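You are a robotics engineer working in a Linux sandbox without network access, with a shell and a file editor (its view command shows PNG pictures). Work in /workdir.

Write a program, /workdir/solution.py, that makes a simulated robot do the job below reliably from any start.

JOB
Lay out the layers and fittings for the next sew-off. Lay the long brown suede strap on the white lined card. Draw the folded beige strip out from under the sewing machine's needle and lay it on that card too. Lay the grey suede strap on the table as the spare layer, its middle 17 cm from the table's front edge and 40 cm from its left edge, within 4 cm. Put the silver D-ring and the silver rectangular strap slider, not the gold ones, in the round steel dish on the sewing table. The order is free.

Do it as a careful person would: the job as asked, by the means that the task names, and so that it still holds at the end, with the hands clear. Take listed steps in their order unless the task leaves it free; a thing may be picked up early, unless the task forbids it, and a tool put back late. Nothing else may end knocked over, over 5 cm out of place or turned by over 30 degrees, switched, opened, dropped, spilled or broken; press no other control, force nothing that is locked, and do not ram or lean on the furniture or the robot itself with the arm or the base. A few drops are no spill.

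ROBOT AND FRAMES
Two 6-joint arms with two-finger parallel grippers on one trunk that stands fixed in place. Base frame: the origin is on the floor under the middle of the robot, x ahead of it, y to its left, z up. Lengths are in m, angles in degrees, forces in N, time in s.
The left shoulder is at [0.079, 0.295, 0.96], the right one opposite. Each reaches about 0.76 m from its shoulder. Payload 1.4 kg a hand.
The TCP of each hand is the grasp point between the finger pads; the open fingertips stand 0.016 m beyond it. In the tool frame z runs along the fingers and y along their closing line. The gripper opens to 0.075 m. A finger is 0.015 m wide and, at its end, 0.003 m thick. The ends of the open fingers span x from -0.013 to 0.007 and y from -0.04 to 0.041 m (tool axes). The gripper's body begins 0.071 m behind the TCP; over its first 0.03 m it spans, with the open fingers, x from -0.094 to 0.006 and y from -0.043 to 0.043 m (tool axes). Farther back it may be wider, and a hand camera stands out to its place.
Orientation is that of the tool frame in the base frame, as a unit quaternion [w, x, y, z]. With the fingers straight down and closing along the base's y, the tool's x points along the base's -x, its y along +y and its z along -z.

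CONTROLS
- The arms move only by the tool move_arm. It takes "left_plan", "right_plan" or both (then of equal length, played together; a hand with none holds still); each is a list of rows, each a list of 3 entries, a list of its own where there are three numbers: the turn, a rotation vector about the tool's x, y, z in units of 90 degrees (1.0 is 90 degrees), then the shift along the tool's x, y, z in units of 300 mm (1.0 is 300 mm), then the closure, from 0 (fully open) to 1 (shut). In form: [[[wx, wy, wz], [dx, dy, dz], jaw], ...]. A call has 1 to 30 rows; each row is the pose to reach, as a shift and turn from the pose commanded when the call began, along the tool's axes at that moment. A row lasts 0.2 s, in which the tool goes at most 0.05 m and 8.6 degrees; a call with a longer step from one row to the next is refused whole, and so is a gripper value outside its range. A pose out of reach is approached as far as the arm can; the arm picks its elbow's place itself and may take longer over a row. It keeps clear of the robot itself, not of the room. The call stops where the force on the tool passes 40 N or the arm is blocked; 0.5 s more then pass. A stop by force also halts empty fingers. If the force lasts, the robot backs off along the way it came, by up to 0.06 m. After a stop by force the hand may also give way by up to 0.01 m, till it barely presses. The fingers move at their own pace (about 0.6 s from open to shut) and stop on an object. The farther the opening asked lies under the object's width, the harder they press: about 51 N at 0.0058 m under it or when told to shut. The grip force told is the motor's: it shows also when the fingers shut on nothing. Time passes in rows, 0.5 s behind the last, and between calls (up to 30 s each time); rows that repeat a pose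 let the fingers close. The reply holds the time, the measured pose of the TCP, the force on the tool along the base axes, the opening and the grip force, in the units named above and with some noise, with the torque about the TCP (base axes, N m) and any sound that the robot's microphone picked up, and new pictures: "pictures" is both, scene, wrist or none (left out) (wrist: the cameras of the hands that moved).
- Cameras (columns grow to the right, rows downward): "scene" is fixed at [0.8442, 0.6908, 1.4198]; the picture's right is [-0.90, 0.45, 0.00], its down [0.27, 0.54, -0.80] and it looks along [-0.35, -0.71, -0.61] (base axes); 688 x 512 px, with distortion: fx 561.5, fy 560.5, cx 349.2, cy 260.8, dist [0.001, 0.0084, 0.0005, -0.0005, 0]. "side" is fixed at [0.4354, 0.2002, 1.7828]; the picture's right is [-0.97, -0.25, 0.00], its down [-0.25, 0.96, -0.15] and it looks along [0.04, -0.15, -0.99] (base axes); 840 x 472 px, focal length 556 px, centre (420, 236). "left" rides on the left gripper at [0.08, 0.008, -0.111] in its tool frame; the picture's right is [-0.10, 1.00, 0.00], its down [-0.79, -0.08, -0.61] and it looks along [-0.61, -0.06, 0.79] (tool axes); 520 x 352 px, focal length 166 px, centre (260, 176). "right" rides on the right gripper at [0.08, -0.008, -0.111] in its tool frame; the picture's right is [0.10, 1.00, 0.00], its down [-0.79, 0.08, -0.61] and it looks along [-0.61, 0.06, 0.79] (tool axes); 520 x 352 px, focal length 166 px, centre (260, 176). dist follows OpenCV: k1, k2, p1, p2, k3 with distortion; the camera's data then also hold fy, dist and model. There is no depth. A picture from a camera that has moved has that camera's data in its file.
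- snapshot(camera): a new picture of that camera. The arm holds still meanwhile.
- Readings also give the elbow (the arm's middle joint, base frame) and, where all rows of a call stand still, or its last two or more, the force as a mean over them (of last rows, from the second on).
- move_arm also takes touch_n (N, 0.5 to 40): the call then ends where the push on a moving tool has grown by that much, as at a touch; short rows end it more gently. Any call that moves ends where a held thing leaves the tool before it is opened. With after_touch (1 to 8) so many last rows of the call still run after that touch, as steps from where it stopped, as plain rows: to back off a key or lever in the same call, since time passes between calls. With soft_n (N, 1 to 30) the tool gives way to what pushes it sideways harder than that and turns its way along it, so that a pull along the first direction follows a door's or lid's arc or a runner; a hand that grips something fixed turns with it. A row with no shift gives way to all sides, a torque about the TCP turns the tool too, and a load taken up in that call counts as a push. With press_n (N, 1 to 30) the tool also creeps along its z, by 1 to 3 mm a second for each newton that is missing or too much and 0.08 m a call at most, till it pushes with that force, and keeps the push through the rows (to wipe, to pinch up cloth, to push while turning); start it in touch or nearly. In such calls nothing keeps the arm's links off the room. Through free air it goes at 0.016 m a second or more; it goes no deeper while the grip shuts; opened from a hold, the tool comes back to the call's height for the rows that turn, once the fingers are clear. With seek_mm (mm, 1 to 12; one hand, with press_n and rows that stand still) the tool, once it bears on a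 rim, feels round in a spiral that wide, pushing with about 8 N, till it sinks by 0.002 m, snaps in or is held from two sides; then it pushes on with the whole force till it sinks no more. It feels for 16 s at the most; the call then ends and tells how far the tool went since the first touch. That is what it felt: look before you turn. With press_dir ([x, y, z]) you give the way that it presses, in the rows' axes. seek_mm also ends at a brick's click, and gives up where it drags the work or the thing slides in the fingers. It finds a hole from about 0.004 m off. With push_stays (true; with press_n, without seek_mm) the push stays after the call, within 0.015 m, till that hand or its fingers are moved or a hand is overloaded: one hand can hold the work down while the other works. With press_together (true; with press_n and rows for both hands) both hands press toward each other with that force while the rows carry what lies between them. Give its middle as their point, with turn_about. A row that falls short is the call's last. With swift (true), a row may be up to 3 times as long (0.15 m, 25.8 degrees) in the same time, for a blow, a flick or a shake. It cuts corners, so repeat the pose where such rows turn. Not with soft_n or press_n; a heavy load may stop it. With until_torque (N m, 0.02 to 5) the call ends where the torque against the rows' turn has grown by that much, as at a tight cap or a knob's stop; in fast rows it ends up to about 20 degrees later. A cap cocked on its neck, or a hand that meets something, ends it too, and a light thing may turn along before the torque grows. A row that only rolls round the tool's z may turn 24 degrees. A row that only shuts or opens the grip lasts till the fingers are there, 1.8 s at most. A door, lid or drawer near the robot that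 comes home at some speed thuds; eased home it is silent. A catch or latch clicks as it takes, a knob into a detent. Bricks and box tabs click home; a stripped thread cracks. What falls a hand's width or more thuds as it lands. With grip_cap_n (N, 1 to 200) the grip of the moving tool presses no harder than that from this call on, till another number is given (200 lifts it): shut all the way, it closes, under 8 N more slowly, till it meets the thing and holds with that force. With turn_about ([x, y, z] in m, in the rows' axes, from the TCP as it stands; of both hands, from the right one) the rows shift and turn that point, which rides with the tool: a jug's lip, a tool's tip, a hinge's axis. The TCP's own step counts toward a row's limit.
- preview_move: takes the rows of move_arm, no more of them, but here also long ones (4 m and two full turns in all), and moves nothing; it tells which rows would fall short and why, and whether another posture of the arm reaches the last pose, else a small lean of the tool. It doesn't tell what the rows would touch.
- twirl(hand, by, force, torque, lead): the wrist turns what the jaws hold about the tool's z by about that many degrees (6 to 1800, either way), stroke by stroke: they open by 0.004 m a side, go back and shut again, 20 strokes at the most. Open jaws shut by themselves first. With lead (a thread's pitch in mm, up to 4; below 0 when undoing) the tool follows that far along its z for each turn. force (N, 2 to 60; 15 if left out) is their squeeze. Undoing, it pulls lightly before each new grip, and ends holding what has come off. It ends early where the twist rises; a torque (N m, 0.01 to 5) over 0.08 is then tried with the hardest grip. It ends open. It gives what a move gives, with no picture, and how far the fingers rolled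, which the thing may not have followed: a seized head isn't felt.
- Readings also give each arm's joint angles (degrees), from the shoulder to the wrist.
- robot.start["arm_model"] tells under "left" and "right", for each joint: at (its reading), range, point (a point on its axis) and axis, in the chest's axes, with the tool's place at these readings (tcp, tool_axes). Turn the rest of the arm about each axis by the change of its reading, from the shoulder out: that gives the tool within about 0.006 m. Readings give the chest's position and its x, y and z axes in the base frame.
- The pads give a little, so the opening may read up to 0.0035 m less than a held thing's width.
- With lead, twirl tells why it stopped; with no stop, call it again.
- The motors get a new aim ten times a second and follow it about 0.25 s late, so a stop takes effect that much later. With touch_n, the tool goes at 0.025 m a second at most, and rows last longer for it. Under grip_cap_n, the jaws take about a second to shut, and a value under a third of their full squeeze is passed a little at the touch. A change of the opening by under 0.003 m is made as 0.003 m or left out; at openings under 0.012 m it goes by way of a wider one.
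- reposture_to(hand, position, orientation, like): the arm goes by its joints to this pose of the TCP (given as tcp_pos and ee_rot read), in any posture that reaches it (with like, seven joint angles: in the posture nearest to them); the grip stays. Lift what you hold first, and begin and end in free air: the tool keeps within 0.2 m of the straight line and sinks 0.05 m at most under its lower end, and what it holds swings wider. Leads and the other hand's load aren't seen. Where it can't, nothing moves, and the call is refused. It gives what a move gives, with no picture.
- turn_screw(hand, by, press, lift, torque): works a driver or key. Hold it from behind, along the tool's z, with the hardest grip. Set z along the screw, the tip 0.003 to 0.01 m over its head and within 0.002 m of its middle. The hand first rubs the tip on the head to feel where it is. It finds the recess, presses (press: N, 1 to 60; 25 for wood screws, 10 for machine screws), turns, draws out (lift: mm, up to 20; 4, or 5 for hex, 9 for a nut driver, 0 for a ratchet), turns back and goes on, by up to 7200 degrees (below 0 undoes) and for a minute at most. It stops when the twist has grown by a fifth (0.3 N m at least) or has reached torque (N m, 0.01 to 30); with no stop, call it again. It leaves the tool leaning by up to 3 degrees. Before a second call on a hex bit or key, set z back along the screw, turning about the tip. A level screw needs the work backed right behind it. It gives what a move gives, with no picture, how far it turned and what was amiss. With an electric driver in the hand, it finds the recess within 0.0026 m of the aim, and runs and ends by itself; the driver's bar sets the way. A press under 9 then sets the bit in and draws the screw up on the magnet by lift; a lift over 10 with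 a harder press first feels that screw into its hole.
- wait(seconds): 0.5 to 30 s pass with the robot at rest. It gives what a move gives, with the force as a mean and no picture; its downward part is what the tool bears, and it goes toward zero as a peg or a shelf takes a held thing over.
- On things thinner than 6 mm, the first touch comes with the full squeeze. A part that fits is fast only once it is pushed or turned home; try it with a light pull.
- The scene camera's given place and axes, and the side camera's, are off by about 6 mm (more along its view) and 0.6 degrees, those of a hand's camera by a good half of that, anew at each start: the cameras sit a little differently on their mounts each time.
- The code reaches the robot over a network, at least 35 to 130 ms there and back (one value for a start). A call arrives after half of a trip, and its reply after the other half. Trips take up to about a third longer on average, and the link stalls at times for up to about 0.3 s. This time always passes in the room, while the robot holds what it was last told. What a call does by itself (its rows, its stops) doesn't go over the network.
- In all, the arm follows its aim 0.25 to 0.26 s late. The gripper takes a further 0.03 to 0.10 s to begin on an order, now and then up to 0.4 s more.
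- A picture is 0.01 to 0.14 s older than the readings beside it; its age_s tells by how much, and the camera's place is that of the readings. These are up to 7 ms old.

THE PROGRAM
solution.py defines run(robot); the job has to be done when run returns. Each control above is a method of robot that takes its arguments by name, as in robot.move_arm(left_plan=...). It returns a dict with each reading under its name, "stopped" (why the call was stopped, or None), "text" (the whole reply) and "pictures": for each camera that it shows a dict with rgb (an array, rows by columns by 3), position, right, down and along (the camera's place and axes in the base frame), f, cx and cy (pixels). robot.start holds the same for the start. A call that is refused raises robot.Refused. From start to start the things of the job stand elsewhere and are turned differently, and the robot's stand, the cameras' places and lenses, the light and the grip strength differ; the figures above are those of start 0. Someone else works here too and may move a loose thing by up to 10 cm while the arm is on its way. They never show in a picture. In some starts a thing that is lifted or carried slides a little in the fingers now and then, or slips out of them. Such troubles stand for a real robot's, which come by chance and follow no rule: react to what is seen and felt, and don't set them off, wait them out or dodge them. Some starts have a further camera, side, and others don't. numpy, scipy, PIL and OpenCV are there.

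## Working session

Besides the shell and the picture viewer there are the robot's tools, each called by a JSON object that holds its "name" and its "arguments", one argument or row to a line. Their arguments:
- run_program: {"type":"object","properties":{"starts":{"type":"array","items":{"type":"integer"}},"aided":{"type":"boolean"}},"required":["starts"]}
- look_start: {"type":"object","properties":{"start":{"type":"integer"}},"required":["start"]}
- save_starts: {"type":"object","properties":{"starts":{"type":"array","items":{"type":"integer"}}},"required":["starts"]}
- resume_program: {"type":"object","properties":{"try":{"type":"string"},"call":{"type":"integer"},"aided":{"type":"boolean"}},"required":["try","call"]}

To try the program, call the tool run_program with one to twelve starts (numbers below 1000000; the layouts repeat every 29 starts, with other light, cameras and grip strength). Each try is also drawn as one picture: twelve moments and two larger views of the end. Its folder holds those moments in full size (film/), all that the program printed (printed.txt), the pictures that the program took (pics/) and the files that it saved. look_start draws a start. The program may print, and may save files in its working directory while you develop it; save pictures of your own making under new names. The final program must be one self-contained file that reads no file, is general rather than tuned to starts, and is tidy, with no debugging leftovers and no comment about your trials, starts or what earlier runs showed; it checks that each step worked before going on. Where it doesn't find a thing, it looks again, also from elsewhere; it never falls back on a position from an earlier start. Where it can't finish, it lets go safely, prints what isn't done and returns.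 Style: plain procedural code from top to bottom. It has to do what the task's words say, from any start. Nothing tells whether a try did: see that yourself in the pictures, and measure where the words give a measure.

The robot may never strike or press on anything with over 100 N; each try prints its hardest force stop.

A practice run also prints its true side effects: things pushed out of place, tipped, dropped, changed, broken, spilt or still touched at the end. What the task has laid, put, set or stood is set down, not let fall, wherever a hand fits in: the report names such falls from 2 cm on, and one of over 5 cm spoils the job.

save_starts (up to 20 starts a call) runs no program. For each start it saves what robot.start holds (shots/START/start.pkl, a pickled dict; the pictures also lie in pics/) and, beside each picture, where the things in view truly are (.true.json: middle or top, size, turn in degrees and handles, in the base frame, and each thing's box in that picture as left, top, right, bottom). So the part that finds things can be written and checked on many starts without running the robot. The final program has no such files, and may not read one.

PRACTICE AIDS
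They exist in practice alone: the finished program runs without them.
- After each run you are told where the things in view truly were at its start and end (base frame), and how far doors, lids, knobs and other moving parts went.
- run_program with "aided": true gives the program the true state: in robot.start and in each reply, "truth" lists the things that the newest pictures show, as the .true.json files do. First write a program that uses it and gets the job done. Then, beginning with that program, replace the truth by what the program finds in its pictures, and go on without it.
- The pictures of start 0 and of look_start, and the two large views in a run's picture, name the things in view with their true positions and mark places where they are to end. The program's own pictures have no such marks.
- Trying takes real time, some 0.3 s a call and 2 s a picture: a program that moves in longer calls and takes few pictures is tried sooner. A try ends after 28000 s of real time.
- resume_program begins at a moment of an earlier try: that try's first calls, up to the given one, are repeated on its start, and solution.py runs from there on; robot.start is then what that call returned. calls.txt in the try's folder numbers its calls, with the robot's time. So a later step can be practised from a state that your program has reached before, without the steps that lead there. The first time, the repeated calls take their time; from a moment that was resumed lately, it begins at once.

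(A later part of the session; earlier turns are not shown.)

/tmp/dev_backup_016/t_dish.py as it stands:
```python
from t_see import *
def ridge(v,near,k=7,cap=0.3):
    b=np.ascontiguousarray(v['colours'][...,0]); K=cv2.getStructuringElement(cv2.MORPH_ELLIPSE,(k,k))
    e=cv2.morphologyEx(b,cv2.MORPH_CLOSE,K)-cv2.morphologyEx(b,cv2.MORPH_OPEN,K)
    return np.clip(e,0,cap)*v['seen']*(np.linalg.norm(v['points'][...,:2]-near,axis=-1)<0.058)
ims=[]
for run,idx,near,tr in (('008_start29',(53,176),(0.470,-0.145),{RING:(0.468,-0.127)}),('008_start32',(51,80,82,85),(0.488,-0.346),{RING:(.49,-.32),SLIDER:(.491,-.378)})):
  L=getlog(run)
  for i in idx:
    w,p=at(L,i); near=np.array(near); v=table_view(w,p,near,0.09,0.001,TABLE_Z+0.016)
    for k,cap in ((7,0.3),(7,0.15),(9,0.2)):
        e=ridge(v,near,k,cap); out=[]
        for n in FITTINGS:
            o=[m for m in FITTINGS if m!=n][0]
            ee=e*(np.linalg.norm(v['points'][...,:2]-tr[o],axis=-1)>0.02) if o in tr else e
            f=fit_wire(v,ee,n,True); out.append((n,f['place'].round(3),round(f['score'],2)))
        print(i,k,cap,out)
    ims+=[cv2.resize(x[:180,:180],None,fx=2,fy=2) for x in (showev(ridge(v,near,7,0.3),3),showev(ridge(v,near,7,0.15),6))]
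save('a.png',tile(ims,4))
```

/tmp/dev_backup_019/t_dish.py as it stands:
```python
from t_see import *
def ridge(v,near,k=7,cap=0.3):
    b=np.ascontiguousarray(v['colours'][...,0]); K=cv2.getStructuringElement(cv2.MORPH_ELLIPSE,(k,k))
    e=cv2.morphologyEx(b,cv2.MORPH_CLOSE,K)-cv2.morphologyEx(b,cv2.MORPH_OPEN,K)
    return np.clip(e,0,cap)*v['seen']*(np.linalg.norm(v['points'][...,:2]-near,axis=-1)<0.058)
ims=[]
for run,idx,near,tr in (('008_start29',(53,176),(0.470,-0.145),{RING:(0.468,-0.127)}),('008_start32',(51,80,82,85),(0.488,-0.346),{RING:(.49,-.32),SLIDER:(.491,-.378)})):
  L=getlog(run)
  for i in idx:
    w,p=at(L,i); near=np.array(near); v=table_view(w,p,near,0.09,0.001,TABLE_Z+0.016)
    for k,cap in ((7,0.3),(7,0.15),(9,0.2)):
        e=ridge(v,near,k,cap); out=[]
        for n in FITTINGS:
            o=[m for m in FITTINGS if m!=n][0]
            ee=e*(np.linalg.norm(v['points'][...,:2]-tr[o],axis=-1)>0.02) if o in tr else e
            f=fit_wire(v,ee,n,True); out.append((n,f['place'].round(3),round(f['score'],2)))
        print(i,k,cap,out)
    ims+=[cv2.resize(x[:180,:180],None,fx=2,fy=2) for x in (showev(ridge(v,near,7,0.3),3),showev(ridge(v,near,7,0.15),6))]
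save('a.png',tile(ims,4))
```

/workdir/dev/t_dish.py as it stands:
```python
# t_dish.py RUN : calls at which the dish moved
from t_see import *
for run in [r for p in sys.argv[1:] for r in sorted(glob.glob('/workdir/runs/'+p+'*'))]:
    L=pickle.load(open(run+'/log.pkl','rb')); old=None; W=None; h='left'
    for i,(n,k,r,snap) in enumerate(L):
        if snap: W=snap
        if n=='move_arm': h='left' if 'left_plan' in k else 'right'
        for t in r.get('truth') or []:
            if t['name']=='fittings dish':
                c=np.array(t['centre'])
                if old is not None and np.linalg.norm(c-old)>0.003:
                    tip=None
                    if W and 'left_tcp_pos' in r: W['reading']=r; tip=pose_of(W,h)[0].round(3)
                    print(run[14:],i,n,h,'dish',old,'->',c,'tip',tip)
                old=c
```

{"name": "run_program", "arguments": {
  "starts": [257,258,259,260,261,263,264,266,267,269],
  "aided": true
}}

```text
start 257: the program ran to its end; ended at 369 s after 232 calls; force stops 0; side effects: none; picture: runs/043_start257/film.png
truly, at the start (base frame, m): suede strap middle [0.5, 0.26, 0.761], its own corners [[0.424, 0.277, 0.763], [0.427, 0.232, 0.761], [0.576, 0.243, 0.761], [0.573, 0.288, 0.763]], 100% lying open; job card middle [0.572, 0.083, 0.76], turned -22.0 degrees; folded suede strip middle [0.752, 0.0, 0.83], its own corners [[0.807, 0.019, 0.859], [0.807, -0.019, 0.859], [0.805, -0.019, 0.861], [0.805, 0.018, 0.861]], 45% lying open; suede strap middle [0.481, 0.449, 0.761], its own corners [[0.408, 0.477, 0.763], [0.404, 0.432, 0.761], [0.553, 0.42, 0.761], [0.557, 0.465, 0.763]], 100% lying open; sewing table front top [0.46, -0.1, 0.76], turned -90.0 degrees; D-ring middle [0.442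, 0.111, 0.762], turned 90.0 degrees; fittings dish middle [0.472, -0.105, 0.781], turned 138.0 degrees; strap slider middle [0.403, 0.067, 0.762], turned -167.0 degrees; zigzag slider middle [0.701, -0.1, 1.001], slid to 0.0 (shut 0.0, open 0.036); thread tension dial middle [0.71, -0.038, 0.926], turned to -0.0 degrees (shut 0.0, open 240.0)
truly, at the end (base frame, m): suede strap middle [0.574, 0.062, 0.767], its own corners [[0.501, 0.088, 0.769], [0.498, 0.043, 0.766], [0.647, 0.037, 0.761], [0.648, 0.081, 0.764]], 100% lying open; job card middle [0.577, 0.08, 0.76], turned -23.0 degrees; folded suede strip middle [0.58, 0.098, 0.773], its own corners [[0.638, 0.1, 0.799], [0.625, 0.066, 0.805], [0.624, 0.067, 0.805], [0.637, 0.102, 0.799]], 44% lying open; suede strap middle [0.499, 0.258, 0.765], its own corners [[0.424, 0.279, 0.762], [0.425, 0.235, 0.761], [0.574, 0.237, 0.768], [0.574, 0.281, 0.767]], 100% lying open; sewing table front top [0.46, -0.1, 0.76], turned -90.0 degrees; D-ring middle [0.462, -0.16, 0.776], turned 82.0 degrees; fittings dish middle [0.465, -0.182, 0.781], turned 135.0 degrees; strap slider middle [0.459, -0.203, 0.776], turned -170.0 degrees; suede brush middle [0.65, -0.6, 0.776], turned -10.0 degrees
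truly, parts that move: zigzag slider slides from 0 (shut) to 36 (open) mm: 0 at the start, 0 to 0 on the way, 0 at the end; thread tension dial turns from 0 (shut) to 240 (open) degrees: -0 at the start, -0 to -0 on the way, 0 at the end; slide plate slides from 0 (shut) to 50 (open) mm: 0 at the start, 0 to 0 on the way, 0 at the end; leather clip jaw turns from 0 (shut) to 28 (open) degrees: -0 at the start, -0 to -0 on the way, -0 at the end; presser foot thumb screw turns from 0 (shut) to 90 (open) degrees: 0 at the start, 0 to 0 on the way, 0 at the end; presser foot slides from 0 (shut) to 12 (open) mm: 11.4 at the start, 11.4 to 11.7 on the way, 11.7 at the end; foot pressure knob turns from 0 (shut) to 180 (open) degrees: 90 at the start, 90 to 90 on the way, 90 at the end; stitch length dial turns from 0 (shut) to 250 (open) degrees: 200 at the start, 200 to 200 on the way, 200 at the end
All is laid out.

start 258: the program ran to its end; ended at 351 s after 234 calls; force stops 0; side effects: none; picture: runs/043_start258/film.png
truly, at the start (base frame, m): suede strap middle [0.5, 0.21, 0.761], its own corners [[0.424, 0.227, 0.763], [0.427, 0.182, 0.761], [0.576, 0.193, 0.761], [0.573, 0.238, 0.763]], 100% lying open; job card middle [0.561, 0.056, 0.76], turned 109.0 degrees; folded suede strip middle [0.752, -0.05, 0.83], its own corners [[0.807, -0.031, 0.859], [0.807, -0.069, 0.859], [0.805, -0.069, 0.861], [0.805, -0.032, 0.861]], 45% lying open; suede strap middle [0.481, 0.399, 0.761], its own corners [[0.408, 0.427, 0.763], [0.404, 0.382, 0.761], [0.553, 0.37, 0.761], [0.557, 0.415, 0.763]], 100% lying open; sewing table front top [0.46, -0.15, 0.76], turned -90.0 degrees; D-ring middle [0.393, -0.005, 0.762], turned 85.0 degrees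; fittings dish middle [0.481, -0.255, 0.781], turned -35.0 degrees; strap slider middle [0.48, -0.112, 0.762], turned 102.0 degrees; zigzag slider middle [0.701, -0.15, 1.001], slid to 0.0 (shut 0.0, open 0.036); thread tension dial middle [0.71, -0.088, 0.926], turned to -0.0 degrees (shut 0.0, open 240.0); stitch length dial middle [0.702, -0.272, 0.972], turned to 200.0 degrees (shut 0.0, open 250.0); thread take-up lever middle [0.733, -0.057, 0.997], turned to 0.0 degrees (shut -25.0, open 60.0); reverse button middle [0.705, -0.272, 0.917], slid to -0.0 (shut 0.0, open 0.007); drop feed knob middle [0.693, -0.255, 0.832], turned to 0.0 degrees (shut 0.0, open 90.0); doubled suede offcut middle [0.673, 0.225, 0.762], its own corners [[0.729, 0.252, 0.761], [0.733, 0.208, 0.761], [0.724, 0.209, 0.762], [0.719, 0.253, 0.762]], 55% lying open; power switch middle [0.705, -0.282, 0.882], slid to 0.02 (shut 0.0, open 0.02)
truly, at the end (base frame, m): suede strap middle [0.586, 0.065, 0.765], its own corners [[0.579, 0.143, 0.762], [0.538, 0.126, 0.761], [0.595, -0.012, 0.766], [0.636, 0.005, 0.771]], 100% lying open; job card middle [0.563, 0.056, 0.76], turned 109.0 degrees; folded suede strip middle [0.552, 0.056, 0.774], its own corners [[0.589, 0.004, 0.789], [0.554, -0.009, 0.786], [0.548, -0.008, 0.797], [0.583, 0.003, 0.802]], 48% lying open; suede strap middle [0.496, 0.215, 0.765], its own corners [[0.422, 0.237, 0.763], [0.422, 0.192, 0.762], [0.571, 0.193, 0.768], [0.571, 0.238, 0.767]], 100% lying open; sewing table front top [0.46, -0.15, 0.76], turned -90.0 degrees; D-ring middle [0.474, -0.232, 0.776], turned 80.0 degrees; fittings dish middle [0.481, -0.255, 0.781], turned -35.0 degrees; strap slider middle [0.478, -0.276, 0.776], turned 100.0 degrees
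truly, parts that move: zigzag slider slides from 0 (shut) to 36 (open) mm: 0 at the start, 0 to 0 on the way, 0 at the end; thread tension dial turns from 0 (shut) to 240 (open) degrees: -0 at the start, -0 to -0 on the way, 0 at the end; stitch length dial turns from 0 (shut) to 250 (open) degrees: 200 at the start, 200 to 200 on the way, 200 at the end; thread take-up lever turns from -25 (shut) to 60 (open) degrees: 0 at the start, 0 to 0.1 on the way, 0.1 at the end; reverse button slides from 0 (shut) to 7 (open) mm: -0 at the start, -0 to -0 on the way, -0 at the end; drop feed knob turns from 0 (shut) to 90 (open) degrees: 0 at the start, 0 to 0 on the way, 0 at the end; power switch slides from 0 (shut) to 20 (open) mm: 20 at the start, 20 to 20 on the way, 20 at the end; leather clip jaw turns from 0 (shut) to 28 (open) degrees: -0 at the start, -0 to -0 on the way, -0 at the end
All is laid out.

start 259: the program ran to its end; ended at 341 s after 228 calls; force stops 0; side effects: none; picture: runs/043_start259/film.png
truly, at the start (base frame, m): suede strap middle [0.5, 0.21, 0.761], its own corners [[0.424, 0.227, 0.763], [0.427, 0.182, 0.761], [0.576, 0.193, 0.761], [0.573, 0.238, 0.763]], 100% lying open; job card middle [0.492, -0.056, 0.76], turned 146.0 degrees; folded suede strip middle [0.752, -0.05, 0.83], its own corners [[0.807, -0.031, 0.859], [0.807, -0.069, 0.859], [0.805, -0.069, 0.861], [0.805, -0.032, 0.861]], 45% lying open; suede strap middle [0.481, 0.399, 0.761], its own corners [[0.408, 0.427, 0.763], [0.404, 0.382, 0.761], [0.553, 0.37, 0.761], [0.557, 0.415, 0.763]], 100% lying open; sewing table front top [0.46, -0.15, 0.76], turned -90.0 degrees; D-ring middle [0.389, -0.16, 0.762], turned 153.0 degrees; fittings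 dish middle [0.452, -0.355, 0.781], turned -67.0 degrees; strap slider middle [0.532, -0.216, 0.762], turned 32.0 degrees; zigzag slider middle [0.701, -0.15, 1.001], slid to 0.0 (shut 0.0, open 0.036); stitch length dial middle [0.702, -0.272, 0.972], turned to 200.0 degrees (shut 0.0, open 250.0); thread tension dial middle [0.71, -0.088, 0.926], turned to -0.0 degrees (shut 0.0, open 240.0); reverse button middle [0.705, -0.272, 0.917], slid to -0.0 (shut 0.0, open 0.007); drop feed knob middle [0.693, -0.255, 0.832], turned to 0.0 degrees (shut 0.0, open 90.0); doubled suede offcut middle [0.673, 0.225, 0.762], its own corners [[0.729, 0.252, 0.761], [0.733, 0.208, 0.761], [0.724, 0.209, 0.762], [0.719, 0.253, 0.762]], 55% lying open; doubled suede offcut middle [0.689, 0.149, 0.762], its own corners [[0.735, 0.198, 0.761], [0.754, 0.161, 0.761], [0.749, 0.155, 0.762], [0.73, 0.193, 0.762]], 55% lying open; power switch middle [0.705, -0.282, 0.882], slid to 0.02 (shut 0.0, open 0.02)
truly, at the end (base frame, m): suede strap middle [0.487, -0.072, 0.768], its own corners [[0.432, -0.017, 0.768], [0.411, -0.057, 0.766], [0.543, -0.125, 0.761], [0.563, -0.085, 0.764]], 100% lying open; job card middle [0.493, -0.057, 0.76], turned 146.0 degrees; folded suede strip middle [0.503, -0.038, 0.773], its own corners [[0.566, -0.053, 0.787], [0.546, -0.083, 0.794], [0.546, -0.082, 0.795], [0.566, -0.051, 0.788]], 46% lying open; suede strap middle [0.493, 0.212, 0.764], its own corners [[0.419, 0.236, 0.762], [0.418, 0.191, 0.762], [0.567, 0.187, 0.767], [0.568, 0.231, 0.767]], 100% lying open; sewing table front top [0.46, -0.15, 0.76], turned -90.0 degrees; D-ring middle [0.451, -0.328, 0.776], turned 150.0 degrees; fittings dish middle [0.452, -0.355, 0.781], turned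 -67.0 degrees; strap slider middle [0.453, -0.372, 0.776], turned 31.0 degrees; stitch length dial middle [0.702, -0.272, 0.972], turned to 200.0 degrees (shut 0.0, open 250.0)
truly, parts that move: zigzag slider slides from 0 (shut) to 36 (open) mm: 0 at the start, 0 to 0 on the way, 0 at the end; stitch length dial turns from 0 (shut) to 250 (open) degrees: 200 at the start, 200 to 200 on the way, 200 at the end; thread tension dial turns from 0 (shut) to 240 (open) degrees: -0 at the start, -0 to -0 on the way, 0 at the end; reverse button slides from 0 (shut) to 7 (open) mm: -0 at the start, -0 to -0 on the way, -0 at the end; drop feed knob turns from 0 (shut) to 90 (open) degrees: 0 at the start, 0 to 0 on the way, 0 at the end; power switch slides from 0 (shut) to 20 (open) mm: 20 at the start, 20 to 20 on the way, 20 at the end; leather clip jaw turns from 0 (shut) to 28 (open) degrees: -0 at the start, -0 to -0 on the way, -0 at the end; slide plate slides from 0 (shut) to 50 (open) mm: 0 at the start, 0 to 0 on the way, 0 at the end
All is laid out.

start 260: the program ran to its end; ended at 372 s after 235 calls; force stops 0; side effects: none; picture: runs/043_start260/film.png
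truly, at the start (base frame, m): suede strap middle [0.5, 0.21, 0.761], its own corners [[0.424, 0.227, 0.763], [0.427, 0.182, 0.761], [0.576, 0.193, 0.761], [0.573, 0.238, 0.763]], 100% lying open; job card middle [0.463, -0.003, 0.76], turned 112.0 degrees; folded suede strip middle [0.752, -0.05, 0.83], its own corners [[0.807, -0.031, 0.859], [0.807, -0.069, 0.859], [0.805, -0.069, 0.861], [0.805, -0.032, 0.861]], 45% lying open; suede strap middle [0.481, 0.399, 0.761], its own corners [[0.408, 0.427, 0.763], [0.404, 0.382, 0.761], [0.553, 0.37, 0.761], [0.557, 0.415, 0.763]], 100% lying open; sewing table front top [0.46, -0.15, 0.76], turned -90.0 degrees; D-ring middle [0.393, -0.187, 0.762], turned -67.0 degrees; fittings dish middle [0.512, -0.313, 0.781], turned -146.0 degrees; strap slider middle [0.394, -0.116, 0.762], turned 167.0 degrees; zigzag slider middle [0.701, -0.15, 1.001], slid to 0.0 (shut 0.0, open 0.036); stitch length dial middle [0.702, -0.272, 0.972], turned to 200.0 degrees (shut 0.0, open 250.0); reverse button middle [0.705, -0.272, 0.917], slid to -0.0 (shut 0.0, open 0.007); power switch middle [0.705, -0.282, 0.882], slid to 0.02 (shut 0.0, open 0.02); drop feed knob middle [0.693, -0.255, 0.832], turned to 0.0 degrees (shut 0.0, open 90.0); thread tension dial middle [0.71, -0.088, 0.926], turned to -0.0 degrees (shut 0.0, open 240.0); bobbin winder latch middle [0.729, -0.274, 1.051], slid to 0.0 (shut 0.0, open 0.008); sewing machine middle [0.755, -0.154, 0.925], turned -90.0 degrees
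truly, at the end (base frame, m): suede strap middle [0.45, -0.007, 0.767], its own corners [[0.45, 0.071, 0.761], [0.407, 0.057, 0.761], [0.451, -0.084, 0.767], [0.493, -0.071, 0.768]], 100% lying open; job card middle [0.464, -0.002, 0.76], turned 113.0 degrees; folded suede strip middle [0.483, 0.003, 0.772], its own corners [[0.448, 0.048, 0.802], [0.482, 0.062, 0.795], [0.485, 0.062, 0.797], [0.451, 0.048, 0.803]], 45% lying open; suede strap middle [0.494, 0.212, 0.767], its own corners [[0.42, 0.235, 0.761], [0.419, 0.19, 0.761], [0.568, 0.189, 0.769], [0.568, 0.234, 0.77]], 99% lying open; sewing table front top [0.46, -0.15, 0.76], turned -90.0 degrees; D-ring middle [0.517, -0.29, 0.776], turned -71.0 degrees; fittings dish middle [0.512, -0.313, 0.781], turned -146.0 degrees; strap slider middle [0.517, -0.333, 0.776], turned -170.0 degrees
truly, parts that move: zigzag slider slides from 0 (shut) to 36 (open) mm: 0 at the start, 0 to 0 on the way, 0 at the end; stitch length dial turns from 0 (shut) to 250 (open) degrees: 200 at the start, 200 to 200 on the way, 200 at the end; reverse button slides from 0 (shut) to 7 (open) mm: -0 at the start, -0 to -0 on the way, -0 at the end; power switch slides from 0 (shut) to 20 (open) mm: 20 at the start, 20 to 20 on the way, 20 at the end; drop feed knob turns from 0 (shut) to 90 (open) degrees: 0 at the start, 0 to 0 on the way, 0 at the end; thread tension dial turns from 0 (shut) to 240 (open) degrees: -0 at the start, -0 to -0 on the way, 0 at the end; bobbin winder latch slides from 0 (shut) to 8 (open) mm: 0 at the start, 0 to 0 on the way, 0 at the end; leather clip jaw turns from 0 (shut) to 28 (open) degrees: -0 at the start, -0 to -0 on the way, -0 at the end
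All is laid out.

start 261: the program ran to its end; ended at 361 s after 241 calls; force stops 0; side effects: none; picture: runs/043_start261/film.png
truly, at the start (base frame, m): suede strap middle [0.5, 0.21, 0.761], its own corners [[0.424, 0.227, 0.763], [0.427, 0.182, 0.761], [0.576, 0.193, 0.761], [0.573, 0.238, 0.763]], 100% lying open; job card middle [0.551, 0.086, 0.76], turned -1.0 degrees; folded suede strip middle [0.752, -0.049, 0.83], its own corners [[0.807, -0.031, 0.859], [0.807, -0.068, 0.859], [0.805, -0.069, 0.861], [0.805, -0.031, 0.861]], 45% lying open; suede strap middle [0.48, 0.399, 0.761], its own corners [[0.408, 0.427, 0.763], [0.404, 0.382, 0.761], [0.553, 0.371, 0.761], [0.557, 0.415, 0.763]], 100% lying open; sewing table front top [0.46, -0.15, 0.76], turned -90.0 degrees; D-ring middle [0.382, -0.021, 0.762], turned 131.0 degrees; fittings dish middle [0.466, -0.144, 0.781], turned 1.0 degrees; strap slider middle [0.467, 0.015, 0.762], turned 148.0 degrees; doubled suede offcut middle [0.673, 0.225, 0.762], its own corners [[0.729, 0.252, 0.761], [0.733, 0.208, 0.761], [0.724, 0.209, 0.762], [0.719, 0.253, 0.762]], 55% lying open; doubled suede offcut middle [0.678, 0.295, 0.762], its own corners [[0.74, 0.332, 0.761], [0.75, 0.293, 0.761], [0.739, 0.287, 0.762], [0.731, 0.326, 0.762]], 56% lying open; doubled suede offcut middle [0.689, 0.149, 0.762], its own corners [[0.735, 0.198, 0.761], [0.754, 0.161, 0.761], [0.749, 0.155, 0.762], [0.73, 0.193, 0.762]], 55% lying open; zigzag slider middle [0.701, -0.15, 1.001], slid to 0.0 (shut 0.0, open 0.036)
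truly, at the end (base frame, m): suede strap middle [0.553, 0.071, 0.767], its own corners [[0.479, 0.094, 0.761], [0.478, 0.049, 0.761], [0.627, 0.049, 0.766], [0.626, 0.093, 0.769]], 99% lying open; job card middle [0.552, 0.086, 0.76], turned -2.0 degrees; folded suede strip middle [0.551, 0.102, 0.772], its own corners [[0.606, 0.126, 0.798], [0.605, 0.089, 0.805], [0.604, 0.09, 0.806], [0.604, 0.127, 0.799]], 44% lying open; suede strap middle [0.504, 0.214, 0.767], its own corners [[0.43, 0.237, 0.761], [0.429, 0.192, 0.761], [0.577, 0.19, 0.77], [0.578, 0.234, 0.771]], 98% lying open; sewing table front top [0.46, -0.15, 0.76], turned -90.0 degrees; D-ring middle [0.463, -0.12, 0.776], turned 131.0 degrees; fittings dish middle [0.466, -0.144, 0.781], turned 1.0 degrees; strap slider middle [0.462, -0.166, 0.776], turned 150.0 degrees; stitch length dial middle [0.702, -0.272, 0.972], turned to 200.0 degrees (shut 0.0, open 250.0)
truly, parts that move: zigzag slider slides from 0 (shut) to 36 (open) mm: 0 at the start, 0 to 0 on the way, 0 at the end; stitch length dial turns from 0 (shut) to 250 (open) degrees: 200 at the start, 200 to 200 on the way, 200 at the end; leather clip jaw turns from 0 (shut) to 28 (open) degrees: -0 at the start, -0 to -0 on the way, -0 at the end; slide plate slides from 0 (shut) to 50 (open) mm: 0 at the start, 0 to 0 on the way, 0 at the end; thread tension dial turns from 0 (shut) to 240 (open) degrees: -0 at the start, -0 to -0 on the way, 0 at the end; needle bar slides from -24 (shut) to 10 (open) mm: -0 at the start, -0 to -0 on the way, -0 at the end; presser foot slides from 0 (shut) to 12 (open) mm: 11.4 at the start, 11.4 to 11.7 on the way, 11.7 at the end; thread take-up lever turns from -25 (shut) to 60 (open) degrees: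 0 at the start, 0 to 0 on the way, 0 at the end
All is laid out.

start 263: the program ran to its end; ended at 359 s after 235 calls; force stops 0; side effects: none; picture: runs/043_start263/film.png
truly, at the start (base frame, m): suede strap middle [0.55, 0.21, 0.761], its own corners [[0.474, 0.227, 0.763], [0.477, 0.182, 0.761], [0.626, 0.193, 0.761], [0.623, 0.238, 0.763]], 100% lying open; job card middle [0.621, 0.034, 0.76], turned -164.0 degrees; folded suede strip middle [0.802, -0.05, 0.83], its own corners [[0.857, -0.031, 0.859], [0.857, -0.069, 0.859], [0.855, -0.069, 0.861], [0.855, -0.032, 0.861]], 45% lying open; suede strap middle [0.531, 0.399, 0.761], its own corners [[0.458, 0.427, 0.763], [0.454, 0.382, 0.761], [0.603, 0.37, 0.761], [0.607, 0.415, 0.763]], 100% lying open; sewing table front top [0.51, -0.15, 0.76], turned -90.0 degrees; D-ring middle [0.41, -0.103, 0.762], turned -141.0 degrees; fittings dish middle [0.506, -0.243, 0.781], turned -89.0 degrees; strap slider middle [0.486, 0.089, 0.762], turned 118.0 degrees; zigzag slider middle [0.751, -0.15, 1.001], slid to 0.0 (shut 0.0, open 0.036)
truly, at the end (base frame, m): suede strap middle [0.619, 0.008, 0.767], its own corners [[0.542, -0.005, 0.769], [0.562, -0.045, 0.765], [0.695, 0.023, 0.761], [0.674, 0.063, 0.765]], 100% lying open; job card middle [0.621, 0.034, 0.76], turned -165.0 degrees; folded suede strip middle [0.608, 0.047, 0.772], its own corners [[0.654, 0.085, 0.797], [0.664, 0.049, 0.804], [0.662, 0.051, 0.805], [0.651, 0.086, 0.797]], 44% lying open; suede strap middle [0.55, 0.21, 0.764], its own corners [[0.475, 0.233, 0.763], [0.475, 0.188, 0.763], [0.624, 0.186, 0.765], [0.625, 0.231, 0.764]], 100% lying open; sewing table front top [0.51, -0.15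, 0.76], turned -90.0 degrees; D-ring middle [0.508, -0.223, 0.776], turned -140.0 degrees; fittings dish middle [0.506, -0.243, 0.781], turned -89.0 degrees; strap slider middle [0.5, -0.265, 0.776], turned 130.0 degrees
truly, parts that move: zigzag slider slides from 0 (shut) to 36 (open) mm: 0 at the start, 0 to 0 on the way, 0 at the end; leather clip jaw turns from 0 (shut) to 28 (open) degrees: -0 at the start, -0 to -0 on the way, -0 at the end; slide plate slides from 0 (shut) to 50 (open) mm: 0 at the start, 0 to 0 on the way, 0 at the end; thread tension dial turns from 0 (shut) to 240 (open) degrees: -0 at the start, -0 to -0 on the way, 0 at the end; presser foot thumb screw turns from 0 (shut) to 90 (open) degrees: 0 at the start, 0 to 0 on the way, 0 at the end; presser foot slides from 0 (shut) to 12 (open) mm: 11.4 at the start, 11.4 to 11.7 on the way, 11.7 at the end; foot pressure knob turns from 0 (shut) to 180 (open) degrees: 90 at the start, 90 to 90 on the way, 90 at the end; needle bar slides from -24 (shut) to 10 (open) mm: -0 at the start, -0 to -0 on the way, -0 at the end
All is laid out.

start 264: the program ran to its end; ended at 393 s after 251 calls; force stops 0; side effects: none; picture: runs/043_start264/film.png
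truly, at the start (base frame, m): suede strap middle [0.45, 0.21, 0.761], its own corners [[0.374, 0.227, 0.763], [0.377, 0.182, 0.761], [0.526, 0.193, 0.761], [0.523, 0.238, 0.763]], 100% lying open; job card middle [0.425, -0.006, 0.76], turned -53.0 degrees; folded suede strip middle [0.702, -0.05, 0.83], its own corners [[0.757, -0.031, 0.859], [0.757, -0.069, 0.859], [0.755, -0.069, 0.861], [0.755, -0.032, 0.861]], 45% lying open; suede strap middle [0.431, 0.399, 0.761], its own corners [[0.358, 0.427, 0.763], [0.354, 0.382, 0.761], [0.503, 0.37, 0.761], [0.507, 0.415, 0.763]], 100% lying open; sewing table front top [0.41, -0.15, 0.76], turned -90.0 degrees; D-ring middle [0.344, -0.162, 0.762], turned -164.0 degrees; fittings dish middle [0.488, -0.346, 0.781], turned 83.0 degrees; strap slider middle [0.429, -0.225, 0.762], turned -70.0 degrees; zigzag slider middle [0.651, -0.15, 1.001], slid to 0.0 (shut 0.0, open 0.036); stitch length dial middle [0.652, -0.272, 0.972], turned to 200.0 degrees (shut 0.0, open 250.0); thread tension dial middle [0.66, -0.088, 0.926], turned to -0.0 degrees (shut 0.0, open 240.0); reverse button middle [0.655, -0.272, 0.917], slid to -0.0 (shut 0.0, open 0.007); drop feed knob middle [0.643, -0.255, 0.832], turned to 0.0 degrees (shut 0.0, open 90.0); power switch middle [0.655, -0.282, 0.882], slid to 0.02 (shut 0.0, open 0.02); bobbin winder latch middle [0.679, -0.274, 1.051], slid to 0.0 (shut 0.0, open 0.008); sewing machine middle [0.705, -0.154, 0.925], turned -90.0 degrees
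truly, at the end (base frame, m): suede strap middle [0.41, -0.012, 0.767], its own corners [[0.388, 0.062, 0.766], [0.35, 0.038, 0.764], [0.432, -0.086, 0.764], [0.469, -0.061, 0.765]], 100% lying open; job card middle [0.424, -0.006, 0.76], turned -53.0 degrees; folded suede strip middle [0.442, 0.006, 0.775], its own corners [[0.392, 0.044, 0.793], [0.422, 0.067, 0.786], [0.427, 0.069, 0.792], [0.398, 0.048, 0.802]], 47% lying open; suede strap middle [0.445, 0.216, 0.767], its own corners [[0.371, 0.239, 0.761], [0.371, 0.194, 0.761], [0.519, 0.193, 0.771], [0.519, 0.238, 0.77]], 100% lying open; sewing table front top [0.41, -0.15, 0.76], turned -90.0 degrees; D-ring middle [0.492, -0.322, 0.776], turned -162.0 degrees; fittings dish middle [0.488, -0.346, 0.781], turned 83.0 degrees; strap slider middle [0.493, -0.362, 0.776], turned -70.0 degrees; stitch length dial middle [0.652, -0.272, 0.972], turned to 200.0 degrees (shut 0.0, open 250.0); reverse button middle [0.655, -0.272, 0.917], slid to -0.0 (shut 0.0, open 0.007); suede brush middle [0.6, -0.65, 0.776], turned -10.0 degrees; speed pedal middle [0.658, -0.51, 0.793], turned to -0.0 degrees (shut 0.0, open 10.0); hand wheel middle [0.7, -0.343, 0.99], turned to -0.1 degrees (shut 0.0, open 360.0); power switch middle [0.655, -0.282, 0.882], slid to 0.02 (shut 0.0, open 0.02); bobbin winder latch middle [0.679, -0.274, 1.051], slid to 0.0 (shut 0.0, open 0.008); foot control middle [0.66, -0.51, 0.771], turned -90.0 degrees
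truly, parts that move: zigzag slider slides from 0 (shut) to 36 (open) mm: 0 at the start, 0 to 0 on the way, 0 at the end; stitch length dial turns from 0 (shut) to 250 (open) degrees: 200 at the start, 200 to 200 on the way, 200 at the end; thread tension dial turns from 0 (shut) to 240 (open) degrees: -0 at the start, -0 to -0 on the way, 0 at the end; reverse button slides from 0 (shut) to 7 (open) mm: -0 at the start, -0 to -0 on the way, -0 at the end; drop feed knob turns from 0 (shut) to 90 (open) degrees: 0 at the start, 0 to 0 on the way, 0 at the end; power switch slides from 0 (shut) to 20 (open) mm: 20 at the start, 20 to 20 on the way, 20 at the end; bobbin winder latch slides from 0 (shut) to 8 (open) mm: 0 at the start, 0 to 0 on the way, 0 at the end; hand wheel turns from 0 (shut) to 360 (open) degrees: -0 at the start, -0.1 to -0 on the way, -0.1 at the end
All is laid out.

start 266: the program ran to its end; ended at 338 s after 228 calls; force stops 0; side effects: none; picture: runs/043_start266/film.png
truly, at the start (base frame, m): suede strap middle [0.5, 0.16, 0.761], its own corners [[0.424, 0.177, 0.763], [0.427, 0.132, 0.761], [0.576, 0.143, 0.761], [0.573, 0.188, 0.763]], 100% lying open; job card middle [0.423, -0.004, 0.76], turned -26.0 degrees; folded suede strip middle [0.752, -0.1, 0.83], its own corners [[0.807, -0.081, 0.859], [0.807, -0.119, 0.859], [0.805, -0.119, 0.861], [0.805, -0.082, 0.861]], 45% lying open; suede strap middle [0.481, 0.349, 0.761], its own corners [[0.408, 0.377, 0.763], [0.404, 0.332, 0.761], [0.553, 0.32, 0.761], [0.557, 0.365, 0.763]], 100% lying open; sewing table front top [0.46, -0.2, 0.76], turned -90.0 degrees; D-ring middle [0.363, -0.288, 0.762], turned 147.0 degrees; fittings dish middle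 [0.49, -0.307, 0.781], turned -156.0 degrees; strap slider middle [0.466, -0.13, 0.762], turned 25.0 degrees; zigzag slider middle [0.701, -0.2, 1.001], slid to 0.0 (shut 0.0, open 0.036); thread tension dial middle [0.71, -0.138, 0.926], turned to -0.0 degrees (shut 0.0, open 240.0); stitch length dial middle [0.702, -0.322, 0.972], turned to 200.0 degrees (shut 0.0, open 250.0)
truly, at the end (base frame, m): suede strap middle [0.415, -0.023, 0.767], its own corners [[0.351, 0.022, 0.763], [0.337, -0.021, 0.761], [0.479, -0.066, 0.766], [0.492, -0.024, 0.768]], 99% lying open; job card middle [0.425, -0.003, 0.76], turned -28.0 degrees; folded suede strip middle [0.428, 0.006, 0.773], its own corners [[0.487, 0.004, 0.799], [0.469, -0.028, 0.806], [0.467, -0.03, 0.809], [0.485, 0.002, 0.802]], 44% lying open; suede strap middle [0.498, 0.164, 0.767], its own corners [[0.424, 0.185, 0.763], [0.425, 0.14, 0.761], [0.573, 0.142, 0.77], [0.572, 0.187, 0.768]], 100% lying open; sewing table front top [0.46, -0.2, 0.76], turned -90.0 degrees; D-ring middle [0.491, -0.285, 0.776], turned 144.0 degrees; fittings dish middle [0.49, -0.307, 0.781], turned -156.0 degrees; strap slider middle [0.493, -0.325, 0.776], turned 29.0 degrees; stitch length dial middle [0.702, -0.322, 0.972], turned to 200.0 degrees (shut 0.0, open 250.0); reverse button middle [0.705, -0.322, 0.917], slid to -0.0 (shut 0.0, open 0.007); power switch middle [0.705, -0.332, 0.882], slid to 0.02 (shut 0.0, open 0.02)
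truly, parts that move: zigzag slider slides from 0 (shut) to 36 (open) mm: 0 at the start, 0 to 0 on the way, 0 at the end; thread tension dial turns from 0 (shut) to 240 (open) degrees: -0 at the start, -0 to -0 on the way, 0 at the end; stitch length dial turns from 0 (shut) to 250 (open) degrees: 200 at the start, 200 to 200 on the way, 200 at the end; reverse button slides from 0 (shut) to 7 (open) mm: -0 at the start, -0 to -0 on the way, -0 at the end; leather clip jaw turns from 0 (shut) to 28 (open) degrees: -0 at the start, -0 to -0 on the way, -0 at the end; slide plate slides from 0 (shut) to 50 (open) mm: 0 at the start, 0 to 0 on the way, 0 at the end; presser foot slides from 0 (shut) to 12 (open) mm: 11.4 at the start, 11.4 to 11.7 on the way, 11.7 at the end; foot pressure knob turns from 0 (shut) to 180 (open) degrees: 90 at the start, 90 to 90 on the way, 90 at the end
All is laid out.

start 267: the program ran to its end; ended at 359 s after 239 calls; force stops 0; side effects: none; picture: runs/043_start267/film.png
truly, at the start (base frame, m): suede strap middle [0.5, 0.21, 0.761], its own corners [[0.424, 0.227, 0.763], [0.427, 0.182, 0.761], [0.576, 0.193, 0.761], [0.573, 0.238, 0.763]], 100% lying open; job card middle [0.519, 0.113, 0.76], turned 152.0 degrees; folded suede strip middle [0.752, -0.05, 0.83], its own corners [[0.807, -0.031, 0.859], [0.807, -0.069, 0.859], [0.805, -0.069, 0.861], [0.805, -0.032, 0.861]], 45% lying open; suede strap middle [0.481, 0.399, 0.761], its own corners [[0.408, 0.427, 0.763], [0.404, 0.382, 0.761], [0.553, 0.37, 0.761], [0.557, 0.415, 0.763]], 100% lying open; sewing table front top [0.46, -0.15, 0.76], turned -90.0 degrees; D-ring middle [0.366, 0.043, 0.762], turned 4.0 degrees; fittings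 dish middle [0.412, -0.192, 0.781], turned 70.0 degrees; strap slider middle [0.508, 0.003, 0.762], turned -147.0 degrees; zigzag slider middle [0.701, -0.15, 1.001], slid to 0.0 (shut 0.0, open 0.036); thread tension dial middle [0.71, -0.088, 0.926], turned to -0.0 degrees (shut 0.0, open 240.0); stitch length dial middle [0.702, -0.272, 0.972], turned to 200.0 degrees (shut 0.0, open 250.0); reverse button middle [0.705, -0.272, 0.917], slid to -0.0 (shut 0.0, open 0.007); drop feed knob middle [0.693, -0.255, 0.832], turned to 0.0 degrees (shut 0.0, open 90.0); power switch middle [0.705, -0.282, 0.882], slid to 0.02 (shut 0.0, open 0.02); bobbin winder latch middle [0.729, -0.274, 1.051], slid to 0.0 (shut 0.0, open 0.008)
truly, at the end (base frame, m): suede strap middle [0.518, 0.097, 0.767], its own corners [[0.471, 0.159, 0.762], [0.445, 0.123, 0.761], [0.564, 0.036, 0.767], [0.591, 0.071, 0.769]], 99% lying open; job card middle [0.521, 0.112, 0.76], turned 151.0 degrees; folded suede strip middle [0.536, 0.124, 0.777], its own corners [[0.601, 0.116, 0.789], [0.585, 0.083, 0.793], [0.575, 0.082, 0.812], [0.591, 0.116, 0.813]], 47% lying open; suede strap middle [0.493, 0.218, 0.767], its own corners [[0.419, 0.24, 0.761], [0.419, 0.195, 0.761], [0.568, 0.195, 0.77], [0.568, 0.239, 0.769]], 98% lying open; sewing table front top [0.46, -0.15, 0.76], turned -90.0 degrees; D-ring middle [0.415, -0.171, 0.776], turned -11.0 degrees; fittings dish middle [0.412, -0.192, 0.781], turned 70.0 degrees; strap slider middle [0.414, -0.216, 0.776], turned -151.0 degrees; stitch length dial middle [0.702, -0.272, 0.972], turned to 200.0 degrees (shut 0.0, open 250.0)
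truly, parts that move: zigzag slider slides from 0 (shut) to 36 (open) mm: 0 at the start, 0 to 0 on the way, 0 at the end; thread tension dial turns from 0 (shut) to 240 (open) degrees: -0 at the start, -0 to -0 on the way, 0 at the end; stitch length dial turns from 0 (shut) to 250 (open) degrees: 200 at the start, 200 to 200 on the way, 200 at the end; reverse button slides from 0 (shut) to 7 (open) mm: -0 at the start, -0 to -0 on the way, -0 at the end; drop feed knob turns from 0 (shut) to 90 (open) degrees: 0 at the start, 0 to 0 on the way, 0 at the end; power switch slides from 0 (shut) to 20 (open) mm: 20 at the start, 20 to 20 on the way, 20 at the end; bobbin winder latch slides from 0 (shut) to 8 (open) mm: 0 at the start, 0 to 0 on the way, 0 at the end; leather clip jaw turns from 0 (shut) to 28 (open) degrees: -0 at the start, -0 to -0 on the way, -0 at the end
All is laid out.

start 269: the program ran to its end; ended at 395 s after 261 calls; force stops 0; side effects: none; picture: runs/043_start269/film.png
truly, at the start (base frame, m): suede strap middle [0.5, 0.16, 0.761], its own corners [[0.424, 0.177, 0.763], [0.427, 0.132, 0.761], [0.576, 0.143, 0.761], [0.573, 0.188, 0.763]], 100% lying open; job card middle [0.418, 0.04, 0.76], turned 133.0 degrees; folded suede strip middle [0.752, -0.1, 0.83], its own corners [[0.807, -0.081, 0.859], [0.807, -0.119, 0.859], [0.805, -0.119, 0.861], [0.805, -0.082, 0.861]], 45% lying open; suede strap middle [0.481, 0.349, 0.761], its own corners [[0.408, 0.377, 0.763], [0.404, 0.332, 0.761], [0.553, 0.32, 0.761], [0.557, 0.365, 0.763]], 100% lying open; sewing table front top [0.46, -0.2, 0.76], turned -90.0 degrees; D-ring middle [0.453, -0.147, 0.762], turned 56.0 degrees; fittings dish middle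 [0.511, -0.283, 0.781], turned -12.0 degrees; strap slider middle [0.548, -0.067, 0.762], turned 87.0 degrees; zigzag slider middle [0.701, -0.2, 1.001], slid to 0.0 (shut 0.0, open 0.036); thread tension dial middle [0.71, -0.138, 0.926], turned to -0.0 degrees (shut 0.0, open 240.0); doubled suede offcut middle [0.673, 0.175, 0.762], its own corners [[0.729, 0.202, 0.761], [0.733, 0.158, 0.761], [0.724, 0.159, 0.762], [0.719, 0.203, 0.762]], 55% lying open; stitch length dial middle [0.702, -0.322, 0.972], turned to 200.0 degrees (shut 0.0, open 250.0); reverse button middle [0.705, -0.322, 0.917], slid to -0.0 (shut 0.0, open 0.007)
truly, at the end (base frame, m): suede strap middle [0.397, 0.033, 0.767], its own corners [[0.388, 0.11, 0.761], [0.347, 0.092, 0.761], [0.407, -0.044, 0.766], [0.448, -0.025, 0.771]], 100% lying open; job card middle [0.417, 0.04, 0.76], turned 133.0 degrees; folded suede strip middle [0.434, 0.047, 0.772], its own corners [[0.38, 0.082, 0.791], [0.408, 0.107, 0.785], [0.408, 0.106, 0.788], [0.381, 0.081, 0.792]], 46% lying open; suede strap middle [0.497, 0.161, 0.765], its own corners [[0.422, 0.182, 0.762], [0.423, 0.137, 0.761], [0.572, 0.139, 0.769], [0.572, 0.184, 0.767]], 100% lying open; sewing table front top [0.46, -0.2, 0.76], turned -90.0 degrees; D-ring middle [0.511, -0.256, 0.776], turned 50.0 degrees; fittings dish middle [0.511, -0.283, 0.781], turned -12.0 degrees; strap slider middle [0.513, -0.304, 0.776], turned 100.0 degrees; stitch length dial middle [0.702, -0.322, 0.972], turned to 200.0 degrees (shut 0.0, open 250.0); reverse button middle [0.705, -0.322, 0.917], slid to -0.0 (shut 0.0, open 0.007); power switch middle [0.705, -0.332, 0.882], slid to 0.02 (shut 0.0, open 0.02)
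truly, parts that move: zigzag slider slides from 0 (shut) to 36 (open) mm: 0 at the start, 0 to 0 on the way, 0 at the end; thread tension dial turns from 0 (shut) to 240 (open) degrees: -0 at the start, -0 to -0 on the way, 0 at the end; stitch length dial turns from 0 (shut) to 250 (open) degrees: 200 at the start, 200 to 200 on the way, 200 at the end; reverse button slides from 0 (shut) to 7 (open) mm: -0 at the start, -0 to -0 on the way, -0 at the end; power switch slides from 0 (shut) to 20 (open) mm: 20 at the start, 20 to 20 on the way, 20 at the end; leather clip jaw turns from 0 (shut) to 28 (open) degrees: -0 at the start, -0 to -0 on the way, -0 at the end; slide plate slides from 0 (shut) to 50 (open) mm: 0 at the start, 0 to 0 on the way, 0 at the end; presser foot slides from 0 (shut) to 12 (open) mm: 11.4 at the start, 11.4 to 11.7 on the way, 11.7 at the end
Mishap: the fingers missed the strap slider.
All is laid out.
```

```bash
cd /workdir/dev; mkdir -p backup_043 && cp p?_*.py backup_043/; python3 score.py 043 | cut -d'|' -f2 | paste -sd' ' | fold -w 200; python3 t_dish.py 043; grep -B3 -A4 Mishap ../runs/043_start269/say.txt | cut -c1-120
```

```text
 end: strip -4,18 brown 4,-18 card 5/0°  end: strip 4,10 brown 1,-25 card 1/0°  end: strip 2,-21 brown -3,16 card 1/0°  end: strip -3,-19 brown 1,15 card 1/0°  end: strip -2,16 brown 2,-15 card 1/0°  
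end: strip 9,-16 brown 9,25 card 0/0°  end: strip 1,22 brown -4,-15 card 1/0°  end: strip -2,9 brown 1,-22 card 2/-2°  end: strip -7,-18 brown -5,15 card 2/-1°  end: strip -6,-17 brown 9,19 card 1/0°
043_start257 24 move_arm right dish [ 0.472 -0.105  0.781] -> [ 0.465 -0.182  0.781] tip [ 0.44  -0.173  0.839]
78 pinch strap slider right cost 0.1 tilt 14 offset -0.000
86 touch [-0.0004 -0.0008 -0.0015] 1 0.01
88 gap 0.0 35.4 [ 0.0013 -0.0007 -0.0017]
88 PRINT Mishap: the fingers missed the strap slider.
95   find right strap slider (array([ 0.472, -0.064,  1.782]), 0.82)
98   find right strap slider (array([ 0.472, -0.065,  1.834]), 0.77)
101   find right strap slider (array([ 0.475, -0.066,  1.782]), 0.86)
101 ===== strap slider
```

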